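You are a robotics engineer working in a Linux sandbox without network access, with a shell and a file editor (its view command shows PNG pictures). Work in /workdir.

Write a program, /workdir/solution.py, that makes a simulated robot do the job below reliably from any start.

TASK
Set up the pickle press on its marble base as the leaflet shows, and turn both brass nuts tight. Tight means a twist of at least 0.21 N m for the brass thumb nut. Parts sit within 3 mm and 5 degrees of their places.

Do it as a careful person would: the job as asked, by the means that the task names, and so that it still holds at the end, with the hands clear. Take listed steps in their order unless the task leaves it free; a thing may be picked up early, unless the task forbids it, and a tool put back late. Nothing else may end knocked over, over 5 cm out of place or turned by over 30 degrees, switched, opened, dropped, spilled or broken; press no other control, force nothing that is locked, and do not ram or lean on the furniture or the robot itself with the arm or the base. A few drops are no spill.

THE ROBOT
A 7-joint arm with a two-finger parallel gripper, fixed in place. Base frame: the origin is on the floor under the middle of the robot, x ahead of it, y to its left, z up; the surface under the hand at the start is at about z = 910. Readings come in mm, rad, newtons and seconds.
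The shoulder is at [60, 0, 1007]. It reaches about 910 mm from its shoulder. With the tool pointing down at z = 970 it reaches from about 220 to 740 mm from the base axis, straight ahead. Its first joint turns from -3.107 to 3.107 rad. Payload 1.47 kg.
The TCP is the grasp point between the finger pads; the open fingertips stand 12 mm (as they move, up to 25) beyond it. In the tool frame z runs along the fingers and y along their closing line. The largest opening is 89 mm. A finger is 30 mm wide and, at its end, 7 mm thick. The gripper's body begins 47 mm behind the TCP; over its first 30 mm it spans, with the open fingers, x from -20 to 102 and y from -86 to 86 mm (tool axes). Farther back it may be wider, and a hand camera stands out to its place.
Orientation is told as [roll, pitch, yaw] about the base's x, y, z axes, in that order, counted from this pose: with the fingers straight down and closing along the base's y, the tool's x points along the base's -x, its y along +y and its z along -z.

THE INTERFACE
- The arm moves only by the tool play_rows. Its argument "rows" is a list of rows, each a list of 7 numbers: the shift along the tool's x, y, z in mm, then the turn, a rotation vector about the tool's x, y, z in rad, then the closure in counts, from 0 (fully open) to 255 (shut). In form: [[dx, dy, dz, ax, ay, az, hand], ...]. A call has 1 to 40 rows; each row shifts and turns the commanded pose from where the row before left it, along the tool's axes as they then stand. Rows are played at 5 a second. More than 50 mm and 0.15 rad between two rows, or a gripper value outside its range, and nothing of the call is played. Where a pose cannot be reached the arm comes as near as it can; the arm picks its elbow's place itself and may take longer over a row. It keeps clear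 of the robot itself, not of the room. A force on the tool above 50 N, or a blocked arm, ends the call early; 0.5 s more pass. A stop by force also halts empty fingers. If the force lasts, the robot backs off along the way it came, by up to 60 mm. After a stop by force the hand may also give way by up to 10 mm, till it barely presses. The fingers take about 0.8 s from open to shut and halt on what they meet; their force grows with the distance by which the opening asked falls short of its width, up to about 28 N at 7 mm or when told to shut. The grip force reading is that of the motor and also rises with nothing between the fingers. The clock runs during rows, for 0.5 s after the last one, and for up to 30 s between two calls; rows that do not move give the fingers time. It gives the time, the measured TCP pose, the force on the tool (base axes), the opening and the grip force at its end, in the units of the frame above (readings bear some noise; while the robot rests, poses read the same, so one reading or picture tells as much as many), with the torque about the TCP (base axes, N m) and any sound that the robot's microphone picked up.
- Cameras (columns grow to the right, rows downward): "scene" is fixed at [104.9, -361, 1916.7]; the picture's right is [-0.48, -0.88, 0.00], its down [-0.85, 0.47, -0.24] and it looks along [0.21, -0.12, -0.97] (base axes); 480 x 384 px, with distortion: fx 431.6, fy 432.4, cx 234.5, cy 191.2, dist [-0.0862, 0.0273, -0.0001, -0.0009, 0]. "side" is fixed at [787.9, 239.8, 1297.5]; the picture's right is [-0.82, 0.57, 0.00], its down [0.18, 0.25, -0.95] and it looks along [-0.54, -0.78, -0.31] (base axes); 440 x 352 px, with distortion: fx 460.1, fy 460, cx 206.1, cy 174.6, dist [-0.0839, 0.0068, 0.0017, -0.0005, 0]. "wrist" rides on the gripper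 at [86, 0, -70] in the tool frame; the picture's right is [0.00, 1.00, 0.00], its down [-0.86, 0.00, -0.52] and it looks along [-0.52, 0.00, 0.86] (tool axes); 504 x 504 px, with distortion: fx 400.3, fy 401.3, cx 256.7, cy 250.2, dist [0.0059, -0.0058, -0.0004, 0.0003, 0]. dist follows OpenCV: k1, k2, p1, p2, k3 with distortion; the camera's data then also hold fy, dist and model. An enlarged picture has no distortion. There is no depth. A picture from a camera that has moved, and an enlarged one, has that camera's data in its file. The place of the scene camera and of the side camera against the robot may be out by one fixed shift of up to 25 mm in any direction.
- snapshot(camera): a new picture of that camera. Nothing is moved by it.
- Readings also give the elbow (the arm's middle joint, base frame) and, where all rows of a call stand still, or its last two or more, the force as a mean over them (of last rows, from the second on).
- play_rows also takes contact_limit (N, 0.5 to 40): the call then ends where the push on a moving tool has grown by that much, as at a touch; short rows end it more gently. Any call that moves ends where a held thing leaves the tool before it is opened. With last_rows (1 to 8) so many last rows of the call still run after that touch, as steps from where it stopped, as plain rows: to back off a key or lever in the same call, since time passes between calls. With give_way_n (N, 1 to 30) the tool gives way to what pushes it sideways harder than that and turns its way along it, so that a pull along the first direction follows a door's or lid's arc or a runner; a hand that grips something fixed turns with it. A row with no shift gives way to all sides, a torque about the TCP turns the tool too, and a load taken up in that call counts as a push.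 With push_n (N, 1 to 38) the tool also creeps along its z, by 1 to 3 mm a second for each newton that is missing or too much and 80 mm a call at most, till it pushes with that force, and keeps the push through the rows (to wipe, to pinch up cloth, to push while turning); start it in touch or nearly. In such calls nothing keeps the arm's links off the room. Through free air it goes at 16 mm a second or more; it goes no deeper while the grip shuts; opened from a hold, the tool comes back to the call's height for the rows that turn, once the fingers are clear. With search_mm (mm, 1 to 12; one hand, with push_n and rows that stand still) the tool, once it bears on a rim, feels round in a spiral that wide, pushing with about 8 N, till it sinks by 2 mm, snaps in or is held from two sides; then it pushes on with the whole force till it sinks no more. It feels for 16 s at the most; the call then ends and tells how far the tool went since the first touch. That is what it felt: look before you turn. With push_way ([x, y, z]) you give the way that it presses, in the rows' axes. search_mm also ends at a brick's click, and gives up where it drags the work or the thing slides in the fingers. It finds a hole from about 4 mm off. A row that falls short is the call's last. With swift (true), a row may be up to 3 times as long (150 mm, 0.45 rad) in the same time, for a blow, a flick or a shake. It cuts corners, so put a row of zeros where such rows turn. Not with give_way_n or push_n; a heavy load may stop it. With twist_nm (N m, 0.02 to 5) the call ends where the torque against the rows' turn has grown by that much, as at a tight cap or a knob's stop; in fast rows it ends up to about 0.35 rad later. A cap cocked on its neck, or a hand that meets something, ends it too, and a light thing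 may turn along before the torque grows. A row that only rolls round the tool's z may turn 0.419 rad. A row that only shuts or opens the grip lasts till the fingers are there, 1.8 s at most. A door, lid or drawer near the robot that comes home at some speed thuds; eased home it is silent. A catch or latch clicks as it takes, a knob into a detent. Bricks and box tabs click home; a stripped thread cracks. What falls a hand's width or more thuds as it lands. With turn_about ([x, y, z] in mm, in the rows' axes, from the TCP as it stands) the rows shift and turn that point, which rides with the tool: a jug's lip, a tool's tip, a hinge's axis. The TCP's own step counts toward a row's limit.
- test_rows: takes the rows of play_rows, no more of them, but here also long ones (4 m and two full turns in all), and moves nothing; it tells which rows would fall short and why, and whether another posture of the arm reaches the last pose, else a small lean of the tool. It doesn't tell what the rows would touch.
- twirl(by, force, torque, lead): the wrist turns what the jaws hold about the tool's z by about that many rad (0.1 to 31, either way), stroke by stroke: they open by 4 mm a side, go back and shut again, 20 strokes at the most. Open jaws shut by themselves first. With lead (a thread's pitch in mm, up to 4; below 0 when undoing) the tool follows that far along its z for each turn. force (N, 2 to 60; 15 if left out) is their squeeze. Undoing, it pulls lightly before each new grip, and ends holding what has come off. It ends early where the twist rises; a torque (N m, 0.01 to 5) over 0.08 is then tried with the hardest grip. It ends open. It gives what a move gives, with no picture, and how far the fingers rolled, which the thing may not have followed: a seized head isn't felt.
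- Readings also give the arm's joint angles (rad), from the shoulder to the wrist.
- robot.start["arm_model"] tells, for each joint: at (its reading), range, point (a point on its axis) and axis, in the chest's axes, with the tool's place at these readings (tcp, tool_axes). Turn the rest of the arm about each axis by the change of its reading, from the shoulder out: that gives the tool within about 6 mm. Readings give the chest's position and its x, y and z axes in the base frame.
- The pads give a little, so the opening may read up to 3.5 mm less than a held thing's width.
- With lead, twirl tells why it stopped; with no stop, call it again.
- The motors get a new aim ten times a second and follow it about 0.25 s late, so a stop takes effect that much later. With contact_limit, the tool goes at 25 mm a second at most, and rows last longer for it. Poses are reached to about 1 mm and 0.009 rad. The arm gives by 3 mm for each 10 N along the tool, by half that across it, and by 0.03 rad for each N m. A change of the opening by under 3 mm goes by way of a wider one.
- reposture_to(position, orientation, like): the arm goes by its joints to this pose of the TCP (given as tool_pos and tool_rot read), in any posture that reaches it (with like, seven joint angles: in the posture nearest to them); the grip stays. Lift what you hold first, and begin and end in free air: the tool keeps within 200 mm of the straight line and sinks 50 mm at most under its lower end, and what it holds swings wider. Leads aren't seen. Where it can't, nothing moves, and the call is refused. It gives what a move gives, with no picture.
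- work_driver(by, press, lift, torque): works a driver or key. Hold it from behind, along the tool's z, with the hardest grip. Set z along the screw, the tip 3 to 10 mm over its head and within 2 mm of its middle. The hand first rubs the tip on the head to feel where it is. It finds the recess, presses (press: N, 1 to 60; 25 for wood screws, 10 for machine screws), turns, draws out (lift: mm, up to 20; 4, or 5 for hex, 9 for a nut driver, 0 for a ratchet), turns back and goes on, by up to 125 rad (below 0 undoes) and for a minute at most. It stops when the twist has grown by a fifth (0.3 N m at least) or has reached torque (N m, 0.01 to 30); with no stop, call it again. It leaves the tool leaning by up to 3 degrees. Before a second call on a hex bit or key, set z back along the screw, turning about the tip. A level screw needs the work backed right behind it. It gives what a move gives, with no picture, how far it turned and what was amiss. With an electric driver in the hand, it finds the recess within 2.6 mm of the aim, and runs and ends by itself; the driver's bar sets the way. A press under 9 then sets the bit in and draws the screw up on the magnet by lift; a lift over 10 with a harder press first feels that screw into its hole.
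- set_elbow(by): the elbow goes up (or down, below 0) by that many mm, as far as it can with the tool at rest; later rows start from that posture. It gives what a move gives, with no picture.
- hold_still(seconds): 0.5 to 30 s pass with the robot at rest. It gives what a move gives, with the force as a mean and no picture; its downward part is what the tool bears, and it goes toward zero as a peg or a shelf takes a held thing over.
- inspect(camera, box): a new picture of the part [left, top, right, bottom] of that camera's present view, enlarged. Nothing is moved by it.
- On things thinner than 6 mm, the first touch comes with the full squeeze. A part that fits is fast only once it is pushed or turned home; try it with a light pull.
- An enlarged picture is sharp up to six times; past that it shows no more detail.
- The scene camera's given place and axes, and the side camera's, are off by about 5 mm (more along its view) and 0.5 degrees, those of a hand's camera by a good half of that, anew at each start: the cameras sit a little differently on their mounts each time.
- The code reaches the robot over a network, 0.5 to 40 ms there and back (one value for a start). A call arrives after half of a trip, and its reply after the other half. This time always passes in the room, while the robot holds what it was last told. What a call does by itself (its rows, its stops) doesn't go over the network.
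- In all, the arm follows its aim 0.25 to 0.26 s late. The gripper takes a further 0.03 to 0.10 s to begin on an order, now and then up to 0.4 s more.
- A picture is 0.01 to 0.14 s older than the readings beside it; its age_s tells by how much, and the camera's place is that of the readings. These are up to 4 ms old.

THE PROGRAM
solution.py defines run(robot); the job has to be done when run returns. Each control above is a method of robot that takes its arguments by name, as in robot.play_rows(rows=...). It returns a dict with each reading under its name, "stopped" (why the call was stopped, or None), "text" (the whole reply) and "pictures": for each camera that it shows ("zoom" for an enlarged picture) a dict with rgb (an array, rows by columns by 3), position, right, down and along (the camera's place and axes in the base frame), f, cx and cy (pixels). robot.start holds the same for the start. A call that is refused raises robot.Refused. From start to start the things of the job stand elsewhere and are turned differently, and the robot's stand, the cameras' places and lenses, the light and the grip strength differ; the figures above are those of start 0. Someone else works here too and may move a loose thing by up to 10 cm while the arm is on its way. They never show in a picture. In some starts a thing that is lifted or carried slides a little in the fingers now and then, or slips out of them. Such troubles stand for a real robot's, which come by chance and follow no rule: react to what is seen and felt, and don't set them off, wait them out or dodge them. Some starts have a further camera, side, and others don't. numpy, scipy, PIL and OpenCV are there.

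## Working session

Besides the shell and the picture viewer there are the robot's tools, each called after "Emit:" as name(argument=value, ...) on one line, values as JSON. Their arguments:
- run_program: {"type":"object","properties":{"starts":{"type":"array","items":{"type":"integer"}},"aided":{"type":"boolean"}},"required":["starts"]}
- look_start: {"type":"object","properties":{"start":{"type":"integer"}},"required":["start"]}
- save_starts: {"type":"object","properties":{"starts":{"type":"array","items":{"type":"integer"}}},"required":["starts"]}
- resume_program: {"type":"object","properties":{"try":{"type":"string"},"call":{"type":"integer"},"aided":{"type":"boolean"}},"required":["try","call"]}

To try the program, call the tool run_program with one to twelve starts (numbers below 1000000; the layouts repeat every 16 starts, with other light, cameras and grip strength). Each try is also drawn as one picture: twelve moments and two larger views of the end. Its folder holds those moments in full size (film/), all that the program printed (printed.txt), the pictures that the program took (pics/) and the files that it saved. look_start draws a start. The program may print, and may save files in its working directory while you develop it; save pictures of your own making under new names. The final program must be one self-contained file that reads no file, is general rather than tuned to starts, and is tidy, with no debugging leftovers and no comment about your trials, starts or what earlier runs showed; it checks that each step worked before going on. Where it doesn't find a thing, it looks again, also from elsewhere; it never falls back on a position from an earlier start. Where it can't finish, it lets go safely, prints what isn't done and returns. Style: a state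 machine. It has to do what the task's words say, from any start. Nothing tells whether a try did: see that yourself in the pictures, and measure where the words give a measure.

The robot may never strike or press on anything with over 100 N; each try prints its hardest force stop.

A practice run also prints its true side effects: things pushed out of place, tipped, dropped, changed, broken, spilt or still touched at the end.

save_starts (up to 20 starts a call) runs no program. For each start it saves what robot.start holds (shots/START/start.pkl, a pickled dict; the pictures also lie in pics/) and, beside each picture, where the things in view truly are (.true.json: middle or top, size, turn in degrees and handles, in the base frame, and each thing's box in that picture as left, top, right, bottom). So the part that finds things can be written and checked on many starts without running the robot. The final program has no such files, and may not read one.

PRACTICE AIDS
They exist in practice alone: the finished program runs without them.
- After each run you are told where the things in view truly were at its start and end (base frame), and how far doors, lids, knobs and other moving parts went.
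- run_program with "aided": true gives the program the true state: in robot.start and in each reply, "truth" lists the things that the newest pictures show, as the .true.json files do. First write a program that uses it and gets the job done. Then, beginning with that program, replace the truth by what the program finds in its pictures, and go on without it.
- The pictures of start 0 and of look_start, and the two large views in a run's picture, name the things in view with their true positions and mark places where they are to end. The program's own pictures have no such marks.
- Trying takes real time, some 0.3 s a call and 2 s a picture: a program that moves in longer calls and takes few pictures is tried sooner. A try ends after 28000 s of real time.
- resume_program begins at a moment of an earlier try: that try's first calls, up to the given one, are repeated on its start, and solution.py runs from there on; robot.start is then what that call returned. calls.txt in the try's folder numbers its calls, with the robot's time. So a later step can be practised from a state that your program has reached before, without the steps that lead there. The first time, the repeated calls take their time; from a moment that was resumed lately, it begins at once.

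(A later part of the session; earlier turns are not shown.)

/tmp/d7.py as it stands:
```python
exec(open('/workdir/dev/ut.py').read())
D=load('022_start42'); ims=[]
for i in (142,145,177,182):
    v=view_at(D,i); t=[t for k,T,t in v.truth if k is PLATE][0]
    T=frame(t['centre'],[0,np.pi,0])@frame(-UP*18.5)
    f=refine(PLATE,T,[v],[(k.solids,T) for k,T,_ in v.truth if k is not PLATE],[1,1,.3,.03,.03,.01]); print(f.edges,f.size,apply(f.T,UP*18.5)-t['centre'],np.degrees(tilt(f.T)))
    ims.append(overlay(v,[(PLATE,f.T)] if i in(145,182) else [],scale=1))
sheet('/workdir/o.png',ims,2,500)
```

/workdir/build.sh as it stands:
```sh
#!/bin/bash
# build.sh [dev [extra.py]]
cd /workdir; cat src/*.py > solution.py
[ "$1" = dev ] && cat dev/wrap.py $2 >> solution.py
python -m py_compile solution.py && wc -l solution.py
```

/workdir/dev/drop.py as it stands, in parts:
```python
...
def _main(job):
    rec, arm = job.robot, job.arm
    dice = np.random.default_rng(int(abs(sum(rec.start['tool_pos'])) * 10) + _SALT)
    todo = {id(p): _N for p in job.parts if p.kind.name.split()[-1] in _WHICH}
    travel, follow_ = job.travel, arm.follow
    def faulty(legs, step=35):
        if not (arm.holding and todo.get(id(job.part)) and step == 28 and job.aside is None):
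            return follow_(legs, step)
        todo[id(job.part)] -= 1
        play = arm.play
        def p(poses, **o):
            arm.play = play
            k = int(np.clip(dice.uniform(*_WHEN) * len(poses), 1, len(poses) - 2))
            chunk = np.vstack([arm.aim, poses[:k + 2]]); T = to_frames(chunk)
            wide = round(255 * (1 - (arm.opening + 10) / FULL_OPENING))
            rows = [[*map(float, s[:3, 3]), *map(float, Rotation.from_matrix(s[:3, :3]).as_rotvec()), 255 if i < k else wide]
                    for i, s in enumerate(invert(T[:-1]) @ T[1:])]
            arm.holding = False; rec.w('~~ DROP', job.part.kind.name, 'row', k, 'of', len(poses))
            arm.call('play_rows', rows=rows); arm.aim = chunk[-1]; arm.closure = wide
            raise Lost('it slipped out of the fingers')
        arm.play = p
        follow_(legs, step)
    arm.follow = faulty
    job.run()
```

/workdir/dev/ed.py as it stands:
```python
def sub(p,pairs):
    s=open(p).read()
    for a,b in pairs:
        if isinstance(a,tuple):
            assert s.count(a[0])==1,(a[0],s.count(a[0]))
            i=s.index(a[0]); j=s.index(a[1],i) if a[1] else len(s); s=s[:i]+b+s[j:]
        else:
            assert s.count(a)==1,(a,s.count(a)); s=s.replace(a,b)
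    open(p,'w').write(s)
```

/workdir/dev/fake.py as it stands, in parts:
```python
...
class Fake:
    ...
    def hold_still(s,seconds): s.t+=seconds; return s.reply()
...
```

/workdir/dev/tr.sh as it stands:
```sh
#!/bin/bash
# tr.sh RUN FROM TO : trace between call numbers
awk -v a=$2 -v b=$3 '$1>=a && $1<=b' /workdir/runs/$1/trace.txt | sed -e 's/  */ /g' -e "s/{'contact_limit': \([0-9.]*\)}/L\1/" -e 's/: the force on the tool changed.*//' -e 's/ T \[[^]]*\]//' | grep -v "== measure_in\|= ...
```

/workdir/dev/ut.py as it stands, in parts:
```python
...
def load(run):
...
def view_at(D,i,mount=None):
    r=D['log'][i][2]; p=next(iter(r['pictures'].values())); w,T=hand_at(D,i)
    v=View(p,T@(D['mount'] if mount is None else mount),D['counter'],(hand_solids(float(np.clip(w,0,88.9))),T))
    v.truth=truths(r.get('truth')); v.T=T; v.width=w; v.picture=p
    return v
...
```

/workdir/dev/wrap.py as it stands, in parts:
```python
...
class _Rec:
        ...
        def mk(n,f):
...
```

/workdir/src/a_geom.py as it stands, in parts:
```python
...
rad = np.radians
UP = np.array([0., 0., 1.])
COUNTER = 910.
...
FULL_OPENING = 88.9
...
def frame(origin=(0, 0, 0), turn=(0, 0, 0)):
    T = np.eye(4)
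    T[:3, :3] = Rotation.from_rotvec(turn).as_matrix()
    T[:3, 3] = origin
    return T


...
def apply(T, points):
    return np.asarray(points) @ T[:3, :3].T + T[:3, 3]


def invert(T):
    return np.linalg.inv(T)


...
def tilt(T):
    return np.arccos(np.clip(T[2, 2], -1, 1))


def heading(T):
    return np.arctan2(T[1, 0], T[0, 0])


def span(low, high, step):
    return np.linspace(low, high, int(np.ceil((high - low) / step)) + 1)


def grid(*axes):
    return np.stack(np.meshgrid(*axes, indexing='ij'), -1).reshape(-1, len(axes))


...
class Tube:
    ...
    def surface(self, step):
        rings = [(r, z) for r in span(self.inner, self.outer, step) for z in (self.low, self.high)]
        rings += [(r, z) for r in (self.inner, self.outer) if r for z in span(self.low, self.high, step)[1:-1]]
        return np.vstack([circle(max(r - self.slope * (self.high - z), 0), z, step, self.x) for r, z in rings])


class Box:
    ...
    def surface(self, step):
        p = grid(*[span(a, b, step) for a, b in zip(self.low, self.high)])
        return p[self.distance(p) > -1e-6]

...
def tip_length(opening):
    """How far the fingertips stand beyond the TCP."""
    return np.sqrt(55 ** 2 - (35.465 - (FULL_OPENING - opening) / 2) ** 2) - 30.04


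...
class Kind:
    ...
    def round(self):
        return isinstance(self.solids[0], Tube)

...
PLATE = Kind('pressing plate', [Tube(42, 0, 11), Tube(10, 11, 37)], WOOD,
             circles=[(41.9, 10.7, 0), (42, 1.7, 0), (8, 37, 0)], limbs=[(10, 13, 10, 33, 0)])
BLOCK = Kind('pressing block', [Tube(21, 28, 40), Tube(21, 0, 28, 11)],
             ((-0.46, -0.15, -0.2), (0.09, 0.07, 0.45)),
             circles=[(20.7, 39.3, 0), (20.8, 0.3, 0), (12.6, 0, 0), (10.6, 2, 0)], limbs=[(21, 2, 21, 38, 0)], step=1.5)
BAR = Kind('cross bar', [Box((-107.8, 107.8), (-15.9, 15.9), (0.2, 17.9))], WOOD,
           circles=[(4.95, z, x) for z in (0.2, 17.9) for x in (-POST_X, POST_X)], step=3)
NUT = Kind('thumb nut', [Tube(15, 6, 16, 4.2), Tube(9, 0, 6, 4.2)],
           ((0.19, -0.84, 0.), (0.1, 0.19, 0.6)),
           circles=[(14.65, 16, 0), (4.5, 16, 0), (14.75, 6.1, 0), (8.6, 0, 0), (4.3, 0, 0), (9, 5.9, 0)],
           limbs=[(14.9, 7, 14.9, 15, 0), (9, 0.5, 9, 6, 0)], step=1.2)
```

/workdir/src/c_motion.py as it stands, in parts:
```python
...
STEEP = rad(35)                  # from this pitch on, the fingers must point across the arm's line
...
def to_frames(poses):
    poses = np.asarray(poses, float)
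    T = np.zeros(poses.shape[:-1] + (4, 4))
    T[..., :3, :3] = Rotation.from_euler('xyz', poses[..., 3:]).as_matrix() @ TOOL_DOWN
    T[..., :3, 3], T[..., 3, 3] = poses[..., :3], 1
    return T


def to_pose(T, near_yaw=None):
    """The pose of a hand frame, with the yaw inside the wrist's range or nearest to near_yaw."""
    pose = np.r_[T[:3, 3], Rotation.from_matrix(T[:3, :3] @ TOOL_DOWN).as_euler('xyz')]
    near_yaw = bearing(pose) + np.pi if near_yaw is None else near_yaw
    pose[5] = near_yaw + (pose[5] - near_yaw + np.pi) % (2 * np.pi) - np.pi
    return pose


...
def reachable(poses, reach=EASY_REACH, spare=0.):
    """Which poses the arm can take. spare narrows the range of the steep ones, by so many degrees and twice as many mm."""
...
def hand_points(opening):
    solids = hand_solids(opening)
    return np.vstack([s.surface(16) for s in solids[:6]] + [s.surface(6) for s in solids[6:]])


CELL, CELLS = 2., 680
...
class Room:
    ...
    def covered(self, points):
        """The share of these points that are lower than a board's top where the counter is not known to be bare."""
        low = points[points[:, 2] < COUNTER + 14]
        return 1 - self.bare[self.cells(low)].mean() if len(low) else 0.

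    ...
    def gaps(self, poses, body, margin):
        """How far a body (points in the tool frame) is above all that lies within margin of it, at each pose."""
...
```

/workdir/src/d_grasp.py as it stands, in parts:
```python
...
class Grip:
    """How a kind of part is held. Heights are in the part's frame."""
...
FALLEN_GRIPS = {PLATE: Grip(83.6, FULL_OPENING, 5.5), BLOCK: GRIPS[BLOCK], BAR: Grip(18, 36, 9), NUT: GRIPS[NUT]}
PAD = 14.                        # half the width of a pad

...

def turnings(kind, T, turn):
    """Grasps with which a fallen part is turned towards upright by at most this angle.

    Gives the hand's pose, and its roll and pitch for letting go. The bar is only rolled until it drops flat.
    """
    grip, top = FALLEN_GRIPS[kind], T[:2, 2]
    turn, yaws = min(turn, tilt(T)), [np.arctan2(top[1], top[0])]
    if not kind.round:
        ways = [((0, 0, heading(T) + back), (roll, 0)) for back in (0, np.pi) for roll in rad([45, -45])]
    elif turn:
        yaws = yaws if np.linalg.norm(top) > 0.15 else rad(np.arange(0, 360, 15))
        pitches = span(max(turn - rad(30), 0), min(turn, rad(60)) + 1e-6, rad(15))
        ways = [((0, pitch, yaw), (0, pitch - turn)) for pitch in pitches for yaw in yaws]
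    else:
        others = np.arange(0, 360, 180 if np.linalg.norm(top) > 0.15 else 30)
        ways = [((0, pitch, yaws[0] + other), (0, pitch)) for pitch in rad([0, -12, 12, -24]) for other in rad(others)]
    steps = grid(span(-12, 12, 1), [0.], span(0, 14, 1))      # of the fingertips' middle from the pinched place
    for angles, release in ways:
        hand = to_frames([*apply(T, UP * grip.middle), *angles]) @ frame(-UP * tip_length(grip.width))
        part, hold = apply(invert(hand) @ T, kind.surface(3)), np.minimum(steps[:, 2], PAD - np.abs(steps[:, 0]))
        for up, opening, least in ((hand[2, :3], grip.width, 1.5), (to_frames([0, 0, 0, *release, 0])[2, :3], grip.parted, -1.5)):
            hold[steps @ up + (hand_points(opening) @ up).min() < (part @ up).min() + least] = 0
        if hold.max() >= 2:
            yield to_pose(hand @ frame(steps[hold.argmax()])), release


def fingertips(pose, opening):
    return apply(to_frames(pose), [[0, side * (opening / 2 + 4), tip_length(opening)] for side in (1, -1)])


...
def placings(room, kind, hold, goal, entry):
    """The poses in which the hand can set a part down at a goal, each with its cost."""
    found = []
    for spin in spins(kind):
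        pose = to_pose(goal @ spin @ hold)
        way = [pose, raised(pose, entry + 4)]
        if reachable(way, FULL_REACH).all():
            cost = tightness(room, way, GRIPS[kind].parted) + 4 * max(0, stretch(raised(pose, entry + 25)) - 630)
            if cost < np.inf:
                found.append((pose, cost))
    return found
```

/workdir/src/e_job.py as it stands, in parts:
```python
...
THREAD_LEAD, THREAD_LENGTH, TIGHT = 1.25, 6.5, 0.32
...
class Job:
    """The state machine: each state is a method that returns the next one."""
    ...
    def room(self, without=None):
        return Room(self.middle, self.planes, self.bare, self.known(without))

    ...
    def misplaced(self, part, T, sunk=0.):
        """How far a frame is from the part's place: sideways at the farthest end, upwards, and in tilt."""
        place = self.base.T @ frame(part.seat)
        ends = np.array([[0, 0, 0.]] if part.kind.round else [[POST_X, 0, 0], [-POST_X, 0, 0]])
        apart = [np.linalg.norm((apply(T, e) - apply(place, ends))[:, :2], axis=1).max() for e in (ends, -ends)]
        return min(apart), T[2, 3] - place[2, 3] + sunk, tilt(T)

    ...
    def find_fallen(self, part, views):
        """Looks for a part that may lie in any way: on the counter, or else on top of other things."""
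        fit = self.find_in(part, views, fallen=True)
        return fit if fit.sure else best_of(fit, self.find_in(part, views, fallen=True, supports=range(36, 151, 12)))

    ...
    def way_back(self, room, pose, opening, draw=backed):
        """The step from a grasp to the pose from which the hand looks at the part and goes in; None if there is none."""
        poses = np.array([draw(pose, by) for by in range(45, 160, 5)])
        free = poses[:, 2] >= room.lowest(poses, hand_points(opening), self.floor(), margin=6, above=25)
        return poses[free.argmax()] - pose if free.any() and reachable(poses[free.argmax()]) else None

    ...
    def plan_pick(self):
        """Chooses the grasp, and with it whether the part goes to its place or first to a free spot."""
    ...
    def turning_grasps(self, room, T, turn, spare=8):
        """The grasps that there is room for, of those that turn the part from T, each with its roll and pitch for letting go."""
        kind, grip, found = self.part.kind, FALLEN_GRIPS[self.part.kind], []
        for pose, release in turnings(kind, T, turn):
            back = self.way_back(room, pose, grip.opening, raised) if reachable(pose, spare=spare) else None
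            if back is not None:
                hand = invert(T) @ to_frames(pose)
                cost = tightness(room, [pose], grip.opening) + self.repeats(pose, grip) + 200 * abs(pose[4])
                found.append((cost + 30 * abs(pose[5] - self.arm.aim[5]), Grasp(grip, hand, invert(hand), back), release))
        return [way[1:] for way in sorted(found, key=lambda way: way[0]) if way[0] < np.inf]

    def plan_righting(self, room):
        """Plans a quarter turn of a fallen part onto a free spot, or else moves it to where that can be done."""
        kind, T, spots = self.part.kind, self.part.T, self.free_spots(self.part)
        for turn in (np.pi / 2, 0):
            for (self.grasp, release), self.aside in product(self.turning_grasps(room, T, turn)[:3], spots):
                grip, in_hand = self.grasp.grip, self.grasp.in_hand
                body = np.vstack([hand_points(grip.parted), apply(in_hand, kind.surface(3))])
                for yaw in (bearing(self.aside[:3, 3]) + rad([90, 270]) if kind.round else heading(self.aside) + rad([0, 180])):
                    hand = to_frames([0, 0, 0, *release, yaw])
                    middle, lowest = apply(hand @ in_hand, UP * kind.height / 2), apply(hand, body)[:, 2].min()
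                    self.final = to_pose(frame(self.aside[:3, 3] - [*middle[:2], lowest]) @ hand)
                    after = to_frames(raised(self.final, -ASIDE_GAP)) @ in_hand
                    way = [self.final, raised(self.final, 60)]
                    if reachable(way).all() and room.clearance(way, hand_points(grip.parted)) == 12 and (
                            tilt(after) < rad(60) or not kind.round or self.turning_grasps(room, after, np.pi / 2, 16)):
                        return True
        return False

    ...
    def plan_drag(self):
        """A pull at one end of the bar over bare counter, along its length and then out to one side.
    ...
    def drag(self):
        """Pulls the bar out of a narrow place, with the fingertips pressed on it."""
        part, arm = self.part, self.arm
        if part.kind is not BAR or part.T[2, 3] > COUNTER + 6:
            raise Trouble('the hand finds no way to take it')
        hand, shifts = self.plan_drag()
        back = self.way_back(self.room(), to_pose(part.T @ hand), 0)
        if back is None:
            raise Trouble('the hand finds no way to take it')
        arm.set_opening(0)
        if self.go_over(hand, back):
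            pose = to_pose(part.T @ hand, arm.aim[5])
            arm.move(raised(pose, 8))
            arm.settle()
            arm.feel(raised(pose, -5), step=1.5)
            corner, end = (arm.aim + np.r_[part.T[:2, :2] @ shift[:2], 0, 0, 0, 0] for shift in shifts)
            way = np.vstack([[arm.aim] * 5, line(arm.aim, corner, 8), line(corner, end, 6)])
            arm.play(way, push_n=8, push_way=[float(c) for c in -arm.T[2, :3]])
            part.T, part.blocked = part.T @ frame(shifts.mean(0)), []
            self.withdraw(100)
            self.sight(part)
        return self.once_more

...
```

View /workdir/o.png

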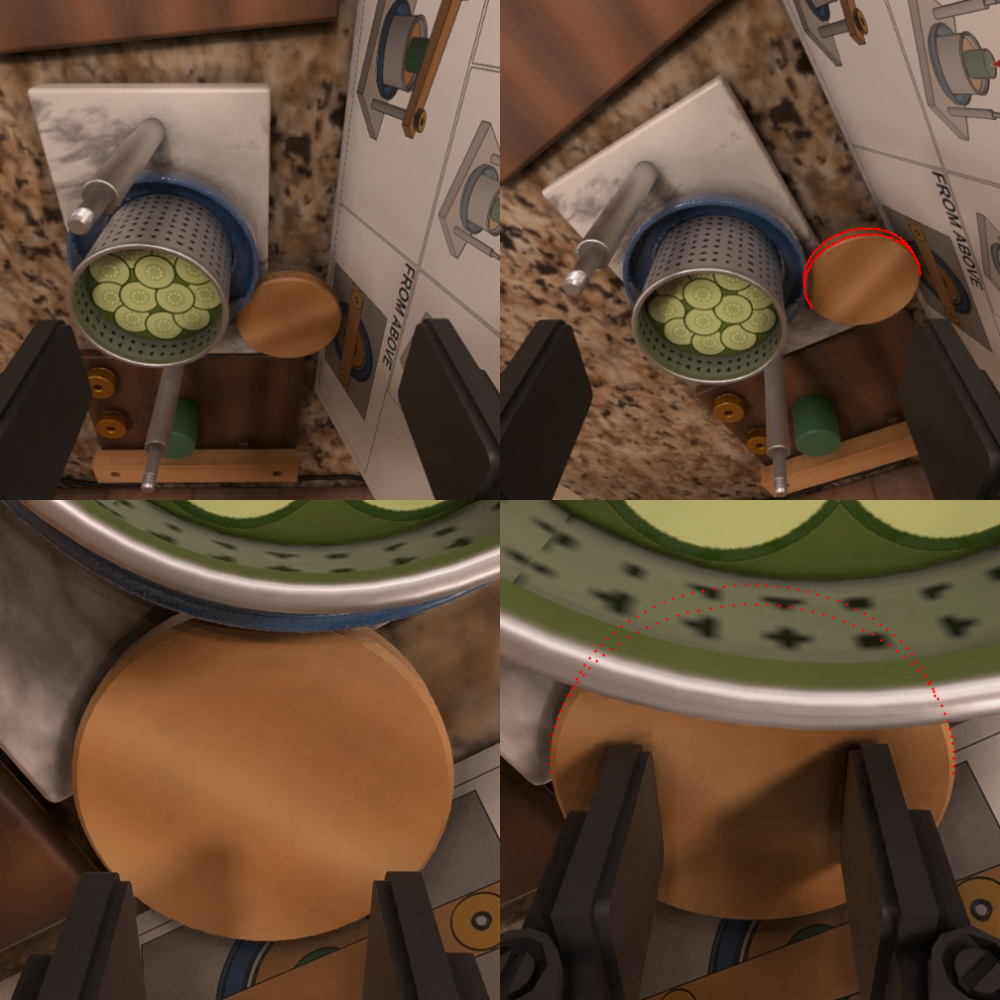

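```bash
cd /workdir && sed -i 's/circles=\[(41.9, 10.7, 0), (42, 1.7, 0), (8, 37, 0)\]/circles=[(41.9, 10.7, 0), (42, 1.7, 0), (40.5, 0, 0), (8, 37, 0)]/' src/a_geom.py && python3 /tmp/d7.py && cat >> dev/ut.py <<'E'
class R0:
    def __init__(s,st): s.start=st
def job_at(D,i):
    """a Job whose parts lie as last fitted up to call i"""
    L=D['log']; job=Job(R0(L[0][2])); job.middle,job.planes,job.bare=D['middle'],D['planes'],D['bare']; job.arm.mount,job.arm.counter=D['mount'],D['counter']
    nuts=[]
    for n,what,name,T,e,c in D['fits']:
        if n>i or e<0.6: continue
        ps=[p for p in [job.base]+job.parts if p.kind.name==name]
        p=next((p for p in ps if p.T is None),None) or min(ps,key=lambda p:np.linalg.norm(p.T[:3,3]-T[:3,3])); p.T=T
    for p in job.parts:
        s,u,l=job.misplaced(p,p.T,THREAD_LENGTH*(p.kind is NUT)); p.done=s<3 and abs(u)<3
    job.part=next((p for p in job.parts if not p.done),None)
    job.arm.reading=next(r for n,a,r in L[i::-1] if isinstance(r,dict) and 'tool_pos' in r); job.arm.aim=job.arm.pose
    return job
E
cat > /tmp/d8.py <<'E'
exec(open('/workdir/dev/ut.py').read())
D=load('022_start42'); job=job_at(D,145); p=job.part; print(p.kind.name)
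t=time.time(); p.T=None; f=job.find_fallen(p,[view_at(D,i) for i in (142,145)]); print(f.edges,apply(f.T,UP*18.5),np.degrees(tilt(f.T)),time.time()-t)
p.T=f.T; room=job.room(p); g=FALLEN_GRIPS[PLATE]
for turn in (np.pi/2,0):
  for pose,rel in turnings(PLATE,p.T,turn):
    if pose[4]<STEEP: print(round(turn,1),pose[:3],np.degrees(pose[3:]).round(),reachable(pose),[room.gaps(pose,hand_points(g.opening),m).round(1) for m in (2,6)],job.way_back(room,pose,g.opening,raised))
E
python3 /tmp/d8.py | cut -c1-200 | tail -90
```

```text
0.8668272877289587 212 [-0.17 -0.24  0.02] 178.23735345994598
0.8338357954497032 228 [-0.08  0.2  -0.  ] 178.2460690153175
0.8672951814227309 169 [0.26 0.17 0.21] 177.78768952675034
0.8001830578222673 81 [-0.06  0.32  0.17] 177.71249291073525
1.6 [ 408.45 -528.    948.77] [ 0.  0. 90.] True [array([-50.4]), array([-64.4])] [ 0.  0. 90.  0.  0.  0.]
1.6 [ 405.86 -528.34  948.77] [  0.   0. 105.] True [array([-88.8]), array([-102.8])] [  0.   0. 130.   0.   0.   0.]
1.6 [ 403.45 -529.34  948.77] [  0.   0. 120.] True [array([-108.8]), array([-122.8])] None
1.6 [ 401.38 -530.93  948.77] [  0.   0. 135.] True [array([-109.3]), array([-123.2])] None
1.6 [ 399.79 -533.    948.77] [  0.   0. 150.] True [array([-109.7]), array([-123.7])] None
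1.6 [ 398.79 -535.41  948.77] [  0.   0. 165.] True [array([-92.4]), array([-106.3])] None
1.6 [ 398.45 -538.    948.77] [  0.   0. 180.] True [array([-59.6]), array([-70.1])] [  0.   0. 100.   0.   0.   0.]
1.6 [ 398.79 -540.59  948.77] [  0.   0. 195.] True [array([-66.1]), array([-80.])] [  0.   0. 110.   0.   0.   0.]
1.6 [ 399.79 -543.    948.77] [  0.   0. 210.] True [array([-85.9]), array([-99.9])] None
1.6 [ 401.38 -545.07  948.77] [  0.   0. 225.] True [array([-87.1]), array([-101.])] None
1.6 [ 403.45 -546.66  948.77] [  0.   0. 240.] True [array([-104.9]), array([-118.8])] None
1.6 [ 405.86 -547.66  948.77] [  0.   0. 255.] True [array([-101.5]), array([-115.4])] None
1.6 [ 408.45 -548.    948.77] [  0.   0. 270.] True [array([-79.4]), array([-93.3])] None
1.6 [ 411.04 -547.66  948.77] [  0.   0. 285.] True [array([-38.3]), array([-52.3])] [ 0.  0. 80.  0.  0.  0.]
1.6 [ 413.45 -546.66  948.77] [  0.   0. 300.] False [array([-4.2]), array([-18.1])] None
1.6 [ 415.52 -545.07  948.77] [  0.   0. -45.] False [array([-33.1]), array([-58.1])] None
1.6 [ 417.11 -543.    948.77] [  0.   0. -30.] True [array([-58.1]), array([-58.1])] [ 0.  0. 85.  0.  0.  0.]
1.6 [ 418.11 -540.59  948.77] [  0.   0. -15.] True [array([-33.1]), array([-58.1])] [ 0.  0. 85.  0.  0.  0.]
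1.6 [ 418.57 -538.    948.65] [0. 1. 0.] True [array([-75.6]), array([-89.6])] None
1.6 [ 418.23 -535.38  948.65] [ 0.  1. 15.] True [array([-100.1]), array([-114.])] None
1.6 [ 417.21 -532.94  948.65] [ 0.  1. 30.] True [array([-106.]), array([-119.9])] None
1.6 [ 415.61 -530.84  948.65] [-0.  1. 45.] True [array([-93.2]), array([-107.2])] None
1.6 [ 413.51 -529.24  948.65] [ 0.  1. 60.] True [array([-87.1]), array([-101.1])] None
1.6 [ 411.07 -528.22  948.65] [ 0.  1. 75.] True [array([-69.6]), array([-83.6])] [  0.   0. 110.   0.   0.   0.]
1.6 [ 408.45 -527.88  948.65] [ 0.  1. 90.] True [array([-49.3]), array([-63.3])] [ 0.  0. 90.  0.  0.  0.]
1.6 [ 405.83 -528.22  948.65] [  0.   1. 105.] True [array([-83.1]), array([-97.])] [  0.   0. 125.   0.   0.   0.]
1.6 [ 403.39 -529.24  948.65] [  0.   1. 120.] True [array([-107.7]), array([-121.6])] None
1.6 [ 401.29 -530.84  948.65] [  0.   1. 135.] True [array([-104.3]), array([-118.2])] None
1.6 [ 399.69 -532.94  948.65] [  0.   1. 150.] True [array([-108.6]), array([-122.5])] None
1.6 [ 398.67 -535.38  948.65] [  0.   1. 165.] True [array([-86.5]), array([-100.4])] [  0.   0. 130.   0.   0.   0.]
1.6 [ 398.33 -538.    948.65] [  0.   1. 180.] True [array([-59.8]), array([-64.3])] [ 0.  0. 90.  0.  0.  0.]
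1.6 [ 398.67 -540.62  948.65] [  0.   1. 195.] True [array([-66.]), array([-79.9])] [  0.   0. 105.   0.   0.   0.]
1.6 [ 399.69 -543.06  948.65] [  0.   1. 210.] True [array([-85.8]), array([-99.7])] None
1.6 [ 401.29 -545.16  948.65] [  0.   1. 225.] True [array([-90.7]), array([-104.6])] None
1.6 [ 403.39 -546.76  948.65] [  0.   1. 240.] True [array([-105.5]), array([-119.4])] None
1.6 [ 405.83 -547.78  948.65] [  0.   1. 255.] True [array([-101.8]), array([-115.8])] None
1.6 [ 408.45 -548.12  948.65] [  0.   1. 270.] True [array([-84.4]), array([-98.3])] None
1.6 [ 411.07 -547.78  948.65] [  0.   1. 285.] True [array([-38.7]), array([-52.6])] [ 0.  0. 80.  0.  0.  0.]
1.6 [ 413.51 -546.76  948.65] [ -0.   1. 300.] False [array([-14.4]), array([-28.3])] None
1.6 [ 415.61 -545.16  948.65] [  0.   1. -45.] False [array([-32.]), array([-57.])] None
1.6 [ 417.21 -543.06  948.65] [  0.   1. -30.] True [array([-57.]), array([-57.])] [ 0.  0. 85.  0.  0.  0.]
1.6 [ 418.23 -540.62  948.65] [  0.   1. -15.] True [array([-32.5]), array([-57.])] [ 0.  0. 85.  0.  0.  0.]
0 [ 401.83 -530.51  948.77] [  0.   0. 131.] True [array([-109.9]), array([-123.8])] None
0 [ 398.97 -534.82  948.77] [  0.   0. 161.] True [array([-101.4]), array([-115.4])] None
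0 [ 398.65 -539.99  948.77] [  0.   0. 191.] True [array([-56.6]), array([-70.5])] [  0.   0. 100.   0.   0.   0.]
0 [ 400.96 -544.62  948.77] [  0.   0. 221.] True [array([-91.6]), array([-105.5])] None
0 [ 405.27 -547.48  948.77] [  0.   0. 251.] True [array([-105.9]), array([-119.9])] None
0 [ 410.44 -547.8   948.77] [  0.   0. 281.] True [array([-47.5]), array([-61.5])] [ 0.  0. 90.  0.  0.  0.]
0 [ 415.07 -545.49  948.77] [  0.   0. -49.] False [array([-3.6]), array([-14.3])] None
0 [ 417.93 -541.18  948.77] [  0.   0. -19.] True [array([-58.1]), array([-58.1])] [ 0.  0. 85.  0.  0.  0.]
0 [ 418.25 -536.01  948.77] [ 0.  0. 11.] True [array([-94.8]), array([-108.8])] None
0 [ 415.94 -531.38  948.77] [ 0.  0. 41.] True [array([-97.2]), array([-111.1])] None
0 [ 411.63 -528.52  948.77] [ 0.  0. 71.] True [array([-78.8]), array([-92.7])] [  0.   0. 120.   0.   0.   0.]
0 [ 406.46 -528.2   948.77] [  0.   0. 101.] True [array([-83.9]), array([-97.9])] [  0.   0. 125.   0.   0.   0.]
0 [ 402.85 -531.67  951.82] [  0. -12. 131.] False [array([-162.2]), array([-176.2])] None
0 [ 400.44 -535.32  951.82] [  0. -12. 161.] True [array([-144.7]), array([-158.7])] None
0 [ 400.17 -539.68  951.82] [  0. -12. 191.] True [array([-77.8]), array([-91.7])] None
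0 [ 402.12 -543.6   951.82] [  0. -12. 221.] True [array([-98.8]), array([-112.7])] None
0 [ 405.76 -546.01  951.82] [  0. -12. 251.] True [array([-81.4]), array([-95.4])] [  0.   0. 125.   0.   0.   0.]
0 [ 410.13 -546.28  951.82] [  0. -12. 281.] True [array([-19.9]), array([-33.8])] [ 0.  0. 60.  0.  0.  0.]
0 [ 414.05 -544.33  951.82] [  0. -12. -49.] False [array([-23.2]), array([-49.5])] None
0 [ 416.46 -540.69  951.82] [  0. -12. -19.] True [array([-74.5]), array([-74.5])] [  0.   0. 100.   0.   0.   0.]
0 [ 416.73 -536.32  951.82] [  0. -12.  11.] True [array([-69.3]), array([-83.2])] [  0.   0. 110.   0.   0.   0.]
0 [ 414.78 -532.4   951.82] [  0. -12.  41.] True [array([-89.3]), array([-103.2])] None
0 [ 411.14 -529.99  951.82] [ -0. -12.  71.] True [array([-94.3]), array([-108.3])] None
0 [ 406.77 -529.72  951.82] [  0. -12. 101.] True [array([-131.4]), array([-145.3])] None
0 [ 412.1  -542.13  951.19] [  0.  12. 131.] True [array([-91.6]), array([-105.5])] [  0.   0. 135.   0.   0.   0.]
0 [ 413.68 -539.75  951.19] [  0.  12. 161.] True [array([-83.3]), array([-97.2])] [  0.   0. 125.   0.   0.   0.]
0 [ 413.86 -536.9   951.19] [  0.  12. 191.] True [array([-65.2]), array([-79.1])] [  0.   0. 105.   0.   0.   0.]
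0 [ 412.58 -534.35  951.19] [  0.  12. 221.] True [array([-89.8]), array([-103.7])] None
0 [ 410.2  -532.77  951.19] [  0.  12. 251.] True [array([-99.6]), array([-113.5])] None
0 [ 407.35 -532.59  951.19] [  0.  12. 281.] False [array([-31.7]), array([-45.6])] None
0 [ 404.8  -533.87  951.19] [  0.  12. -49.] False [array([-22.2]), array([-36.1])] None
0 [ 403.22 -536.25  951.19] [  0.  12. -19.] True [array([-35.2]), array([-62.8])] None
0 [ 403.04 -539.1   951.19] [-0. 12. 11.] True [array([-83.1]), array([-97.1])] None
0 [ 404.32 -541.65  951.19] [-0. 12. 41.] True [array([-99.6]), array([-113.5])] None
0 [ 406.7  -543.23  951.19] [ 0. 12. 71.] True [array([-82.2]), array([-96.1])] [  0.   0. 125.   0.   0.   0.]
0 [ 409.55 -543.41  951.19] [  0.  12. 101.] True [array([-65.7]), array([-79.6])] [  0.   0. 105.   0.   0.   0.]
0 [ 404.78 -533.85  953.29] [  0. -24. 131.] False [array([-230.6]), array([-244.5])] None
0 [ 403.2  -536.24  953.29] [  0. -24. 161.] False [array([-209.1]), array([-223.])] None
0 [ 403.03 -539.1   953.29] [  0. -24. 191.] True [array([-102.2]), array([-116.1])] None
0 [ 404.3  -541.67  953.29] [  0. -24. 221.] True [array([-104.5]), array([-118.5])] [  0.   0. 145.   0.   0.   0.]
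0 [ 406.69 -543.25  953.29] [  0. -24. 251.] True [array([-70.8]), array([-74.6])] [  0.   0. 100.   0.   0.   0.]
0 [ 409.55 -543.42  953.29] [  0. -24. 281.] True [array([-24.]), array([-24.])] [ 0.  0. 50.  0.  0.  0.]
0 [ 412.12 -542.15  953.29] [  0. -24. -49.] False [array([-45.9]), array([-62.4])] None
0 [ 413.7  -539.76  953.29] [  0. -24. -19.] True [array([-93.9]), array([-93.9])] [  0.   0. 120.   0.   0.   0.]
0 [ 413.87 -536.9   953.29] [  0. -24.  11.] True [array([-42.8]), array([-58.1])] [ 0.  0. 85.  0.  0.  0.]
0 [ 412.6  -534.33  953.29] [ -0. -24.  41.] True [array([-92.1]), array([-106.])] None
0 [ 410.21 -532.75  953.29] [  0. -24.  71.] False [array([-108.5]), array([-122.5])] None
0 [ 407.35 -532.58  953.29] [ -0. -24. 101.] False [array([-180.3]), array([-194.3])] None
```

```bash
cd /workdir && cat > /tmp/e2.py <<'E'
exec(open('/workdir/dev/ed.py').read())
sub('/workdir/src/d_grasp.py',[
("PAD = 14. ","ENDWISE_GRIPS = {BLOCK: Grip(39.6, 54, 20), NUT: Grip(15.8, 30, 8)}    # across the two faces of a part on its side\nPAD = 14. "),
(("def turnings(kind, T, turn):","def fingertips("),'''def turning_ways(kind, T, turn):
    """Ways to turn a fallen part towards upright by at most this angle; the bar is only rolled until it drops flat.

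    Each is the grip, the hand's roll, pitch and yaw for taking the part, and its roll and pitch for letting go.
    """
    grip, turn, top = FALLEN_GRIPS[kind], min(turn, tilt(T)), np.arctan2(T[1, 2], T[0, 2])
    if not kind.round:
        return [(grip, (0, 0, heading(T) + back), (roll, 0)) for back in (0, np.pi) for roll in rad([45, -45])]
    around = abs(T[2, 2]) > 0.99
    if turn:
        pitches = span(max(turn - rad(30), 0), min(turn, rad(60)) + 1e-6, rad(15))
        yaws = rad(np.arange(0, 360, 15)) if around else [top]
        return [(grip, (0, pitch, yaw), (0, pitch - turn)) for pitch in pitches for yaw in yaws]
    yaws = [(grip, top + yaw) for yaw in rad(np.arange(0, 360, 15 if around else 180))]
    if kind in ENDWISE_GRIPS and abs(T[2, 2]) < 0.35:
        yaws += [(ENDWISE_GRIPS[kind], top + yaw) for yaw in rad([90, 270])]
    return [(grip, (0, pitch, yaw), (0, pitch)) for pitch in rad([0, -12, 12, -24, 24]) for grip, yaw in yaws]


def turnings(kind, T, turn):
    """Those ways in which the pads get a hold while the hand stays off the ground: grip, pose, roll and pitch for letting go."""
    steps = grid(span(-12, 12, 1), [0.], span(0, 14, 1))      # of the fingertips' middle from the pinched place
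    for grip, angles, release in turning_ways(kind, T, turn):
        hand = to_frames([*apply(T, UP * grip.middle), *angles]) @ frame(-UP * tip_length(grip.width))
        part, hold = apply(invert(hand) @ T, kind.surface(3)), np.minimum(steps[:, 2], PAD - np.abs(steps[:, 0]))
        for up, opening, least in ((hand[2, :3], grip.width, 1.5), (to_frames([0, 0, 0, *release, 0])[2, :3], grip.parted, -1.5)):
            hold[steps @ up + (hand_points(opening) @ up).min() < (part @ up).min() + least] = 0
        if hold.max() >= 2:
            yield grip, to_pose(hand @ frame(steps[hold.argmax()])), release


'''),
])
sub('/workdir/src/e_job.py',[
("""        kind, grip, found = self.part.kind, FALLEN_GRIPS[self.part.kind], []
        for pose, release in turnings(kind, T, turn):
""","""        found = []
        for grip, pose, release in turnings(self.part.kind, T, turn):
"""),
("""                found.append((cost + 30 * abs(pose[5] - self.arm.aim[5]), Grasp""","""                cost += 150 * room.covered(apply(to_frames(pose), hand_points(grip.opening)))
                found.append((cost + 30 * abs(pose[5] - self.arm.aim[5]), Grasp"""),
("rad([90, 270]) if kind.round","rad([90, 270, 180]) if kind.round"),
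("        if part.kind is not BAR or part.T[2, 3] > COUNTER + 6:","        if part.kind is not BAR or tilt(part.T) > rad(15):"),
])
E
python3 /tmp/e2.py; cat > /tmp/d9.py <<'E'
exec(open('/workdir/dev/ut.py').read())
D=load('022_start45'); job=job_at(D,262); p=job.part; print(p.kind.name,p.middle,np.degrees(tilt(p.T)))
t=time.time(); print(job.plan_pick(),time.time()-t)
h,s=job.plan_drag(); print(h,s,to_pose(p.T@h))
E
python3 /tmp/d9.py
```

```text
cross bar [ 127.85 -502.95  926.32] 7.233529354064872
False 1.9202368259429932
[[-0.    1.    0.   70.  ]
 [ 0.87  0.   -0.5  -0.01]
 [-0.5   0.   -0.87 45.88]
 [ 0.    0.    0.    1.  ]] [[110   0   0]
 [110  60   0]] [ 104.67 -434.87  959.36   -0.06   -0.41    0.41]
```

```bash
cd /workdir && cat > dev/mk.py <<'E'
# mk.py RUN CALL "settings" scenario.py : builds a dev solution that goes on from that call
exec(open('/workdir/dev/ut.py').read())
import zlib,base64,subprocess
run,call=sys.argv[1],int(sys.argv[2]); D=load(run); job=job_at(D,call)
w=dict(D['log'][0][2]['pictures']['wrist']); w={k:(np.asarray(v).tolist() if k!='rgb' else v.shape) for k,v in w.items() if k!='truth'}
S=dict(w=w,mount=D['mount'].tolist(),counter=D['counter'].tolist(),planes=[(n.tolist(),float(o)) for n,o in D['planes']],bare=np.packbits(D['bare']).tobytes(),middle=D['middle'].tolist(),T=[p.T.tolist() for p in [job.base]+job.parts],done=[bool(p.done) for p in job.parts])
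print([(p.kind.name,p.done) for p in job.parts])
src=f'''
import zlib as _z, base64 as _b
_S=_pk.loads(_z.decompress(_b.b64decode({base64.b64encode(zlib.compress(pickle.dumps(S)))!r})))
_init=Job.__init__
def _again(job,rec):
    w=dict(_S['w'],rgb=np.zeros(_S['w']['rgb'],np.uint8)); rec.start=dict(rec.start,pictures=dict(wrist=w)); rec.log[0]=('start',{{}},rec.start)
    if 'tool_pos' not in rec.start: rec.start.update({{k:v for k,v in rec.r.hold_still(seconds=0.5).items() if k!='pictures'}})
    _init(job,rec); a=job.arm; a.mount,a.counter=np.array(_S['mount']),np.array(_S['counter']); a.closure=round(255*(1-a.opening/FULL_OPENING))
    job.planes=[(np.array(n),o) for n,o in _S['planes']]; job.middle=np.array(_S['middle'])
    job.bare=np.unpackbits(np.frombuffer(_S['bare'],np.uint8))[:CELLS*CELLS].reshape(CELLS,CELLS).astype(bool)
    for p,T in zip([job.base]+job.parts,_S['T']): p.T=np.array(T)
    for p,d in zip(job.parts,_S['done']): p.done=d
    job.survey=lambda: job.next_part
    rec.fits+=[(0,'given',p.kind.name,p.T,1,1) for p in [job.base]+job.parts]
Job.__init__=_again
{sys.argv[3]}
'''+(open(sys.argv[4]).read() if len(sys.argv)>4 else '')
open('/tmp/x.py','w').write(src); subprocess.run('./build.sh dev /tmp/x.py',shell=True,cwd='/workdir')
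E
for r in 021_start40 022_start45 022_start44 021_start36; do echo $r; grep "== approach" runs/$r/trace.txt | awk '{printf "%s:%s ", $1,$NF}'; echo; done; head -5 runs/021_start40/calls.txt; sed -n 95,100p runs/021_start40/calls.txt | cut -c1-120;  dev/tr.sh 021_start40 92 100
```

```text
021_start40
32:dish 55:basket 78:plate 101:block 124:bar 147:nut 175:nut 
022_start45
32:dish 53:dish 77:basket 98:basket 121:plate 126:plate 147:plate 170:block 191:block 214:bar 232:bar 253:bar 262:bar 271:bar 280:bar 289:bar 298:bar 307:bar 
022_start44
31:dish 52:dish 75:basket 96:basket 119:plate 140:plate 163:block 184:block 237:block 290:block 343:block 396:block 
021_start36
32:dish 55:basket 78:plate 101:block 124:bar 144:bar 167:nut 196:nut 201:nut 
1 1.2 s play_rows
2 2.7 s play_rows
3 3.4 s reposture_to
4 3.4 s snapshot
5 6.3 s play_rows
95 162.3 s reposture_to
96 165.9 s play_rows
97 165.9 s inspect
98 169.1 s play_rows
99 171.2 s play_rows
100 171.2 s inspect
 92 158.6 refine e0.89 c0.73 marble base [ 389.1 -502.2 984.7] yaw 45.1 tilt 0.0 ERR [ 0.1 -0.2 -0.3] (yaw -135 tilt 0)
 93 160.1 play_ 1 L3.0 [387.2, -497.7, 1066.4] [ 0 15 120] F [0.1, -0.2, -1.0] w 20.0 
 94 161.6 play_ 5 L3.0 [386.3, -497.5, 1048.5] [ 0 15 120] F [-0.7, 0.3, -1.2] w 20.0 
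 95 162.3 repos [387.7, -498.2, 1048.6] [ 0 15 120] F [0.5, 0.8, -1.8] w 20.0 
 96 165.9 play_ 15 L3.0 [387.6, -498.2, 1023.7] [ 0 15 120] F [-0.7, 0.4, 0.7] w 20.0 stopped in row 15
 97 165.9 follow e0.86 c0.59 pressing plate [ 389.7 -502.4 1001.9] yaw 14.9 tilt 0.0 ERR [-0.3 -0.4 -0.1] (yaw -120 tilt 0)
 97 165.9 in hand [-5.9 0.2 40.1] [ 0.258 0.002 -0.966]
 97 165.9 == let_go pressing plate
 98 169.1 play_ 2 [387.3, -497.9, 1023.3] [ 0 15 120] F [-0.07, 0.1, 0.26] w 30.0 
 99 171.2 play_ 8 [383.5, -491.8, 1083.4] [ 0 15 120] F [-0.1, 0.1, -0.6] w 30.0 
 99 171.2 == check_placed pressing plate
100 171.2 follow e0.88 c0.63 pressing plate [ 389.8 -502.5 1001.7] yaw 14.8 tilt 0.0 ERR [-0.2 -0.5 0.7] (yaw -120 tilt 0)
```

```bash
cd /workdir && sed -i 's/^    arm.follow = faulty$/    arm.follow = faulty\n    for i in globals().get("_LOST", ()): job.parts[i].T, job.parts[i].dropped, job.parts[i].hint = None, True, arm.pose[:3]\n    if globals().get("_QUICK"): job.screw = lambda: None/' dev/drop.py && python3 dev/mk.py 022_start44 177 '_SALT=1; _N=1; _WHICH="bar nut".split(); _WHEN=(0.15,0.65); _LOST=[3]' dev/drop.py
```

```text
1782 solution.py
[('drip dish', np.True_), ('cucumber basket', np.True_), ('pressing plate', np.True_), ('pressing block', np.False_), ('cross bar', np.False_), ('thumb nut', np.False_), ('thumb nut', np.False_)]
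```

Emit:
resume_program(try="022_start44", call=177, aided=true)

```text
start 44: the program ran to its end; ended at 885 s after 216 calls; force stops 0; side effects: none; picture: runs/023_start44/film.png
truly, at the start (base frame, mm): press base middle [530.0, -30.0, 985.0], turned -90.0 degrees; drip dish middle [582.0, 208.0, 934.0], turned -90.0 degrees; cucumber basket middle [467.0, 150.0, 955.0], turned -90.0 degrees; wooden pressing plate middle [596.0, -205.0, 940.0], turned -90.0 degrees; green pressing block middle [511.0, -210.0, 942.0], turned -90.0 degrees; cross bar middle [530.0, -303.0, 939.0], turned 0.0 degrees; brass thumb nut middle [448.0, -178.0, 930.0], turned -90.0 degrees; brass thumb nut middle [437.0, -256.0, 930.0], turned -17.0 degrees; blender plug middle [260.0, -385.0, 1060.0], turned -180.0 degrees; bar board middle [530.0, -240.0, 920.0], turned -90.0 degrees; blender cord middle [549.0, -382.0, 925.0]
truly, at the end (base frame, mm): press base middle [530.0, -30.0, 985.0], turned -90.0 degrees; drip dish middle [530.0, -29.0, 946.0], turned -35.0 degrees; cucumber basket middle [437.0, 146.0, 955.0], turned -84.0 degrees; wooden pressing plate middle [592.0, -132.0, 952.0], turned -89.0 degrees; green pressing block middle [531.0, -42.0, 959.0], turned 86.0 degrees; cross bar middle [530.0, -303.0, 939.0], turned 0.0 degrees; brass thumb nut middle [448.0, -178.0, 930.0], turned -90.0 degrees; brass thumb nut middle [437.0, -256.0, 930.0], turned -17.0 degrees; dish board middle [530.0, 180.0, 916.0], turned -90.0 degrees; pickling cucumber middle [510.0, 564.0, 934.0], turned -132.0 degrees; pickling cucumber middle [611.0, 540.0, 935.0], turned -174.0 degrees; cutting board middle [598.0, 521.0, 915.0], turned -89.0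 degrees; pickling cucumber middle [673.0, 510.0, 935.0], turned -112.0 degrees; pickling cucumber middle [701.0, 481.0, 934.0], turned -120.0 degrees; pickling cucumber middle [609.0, 588.0, 936.0], turned 173.0 degrees; pickling cucumber middle [516.0, 646.0, 934.0], turned -113.0 degrees
truly, parts that move: bowl cupboard drawer slides from 0 (shut) to 475 (open) mm: 0 at the start, 0 to 0 on the way, 0 at the end; cancel button slides from 0 (shut) to 2 (open) mm: -0 at the start, -0 to -0 on the way, -0 at the end; browning dial turns from 0 (shut) to 250 (open) degrees: 0 at the start, 0 to 0 on the way, 0 at the end; toaster lever slides from 0 (shut) to 48 (open) mm: -0 at the start, -0 to -0 on the way, -0 at the end; blender speed dial turns from 0 (shut) to 120 (open) degrees: 0 at the start, 0 to 0 on the way, 0 at the end
pressing block: it is not where it was let go
pressing block: it is no longer where it was
pressing block: the hand finds no way to take it
pressing block: the hand finds no way to take it
pressing block: the hand finds no way to take it
pressing block: there is no room for a look
pressing block: the hand finds no way to take it
Not done: pressing block, cross bar, thumb nut, thumb nut
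```

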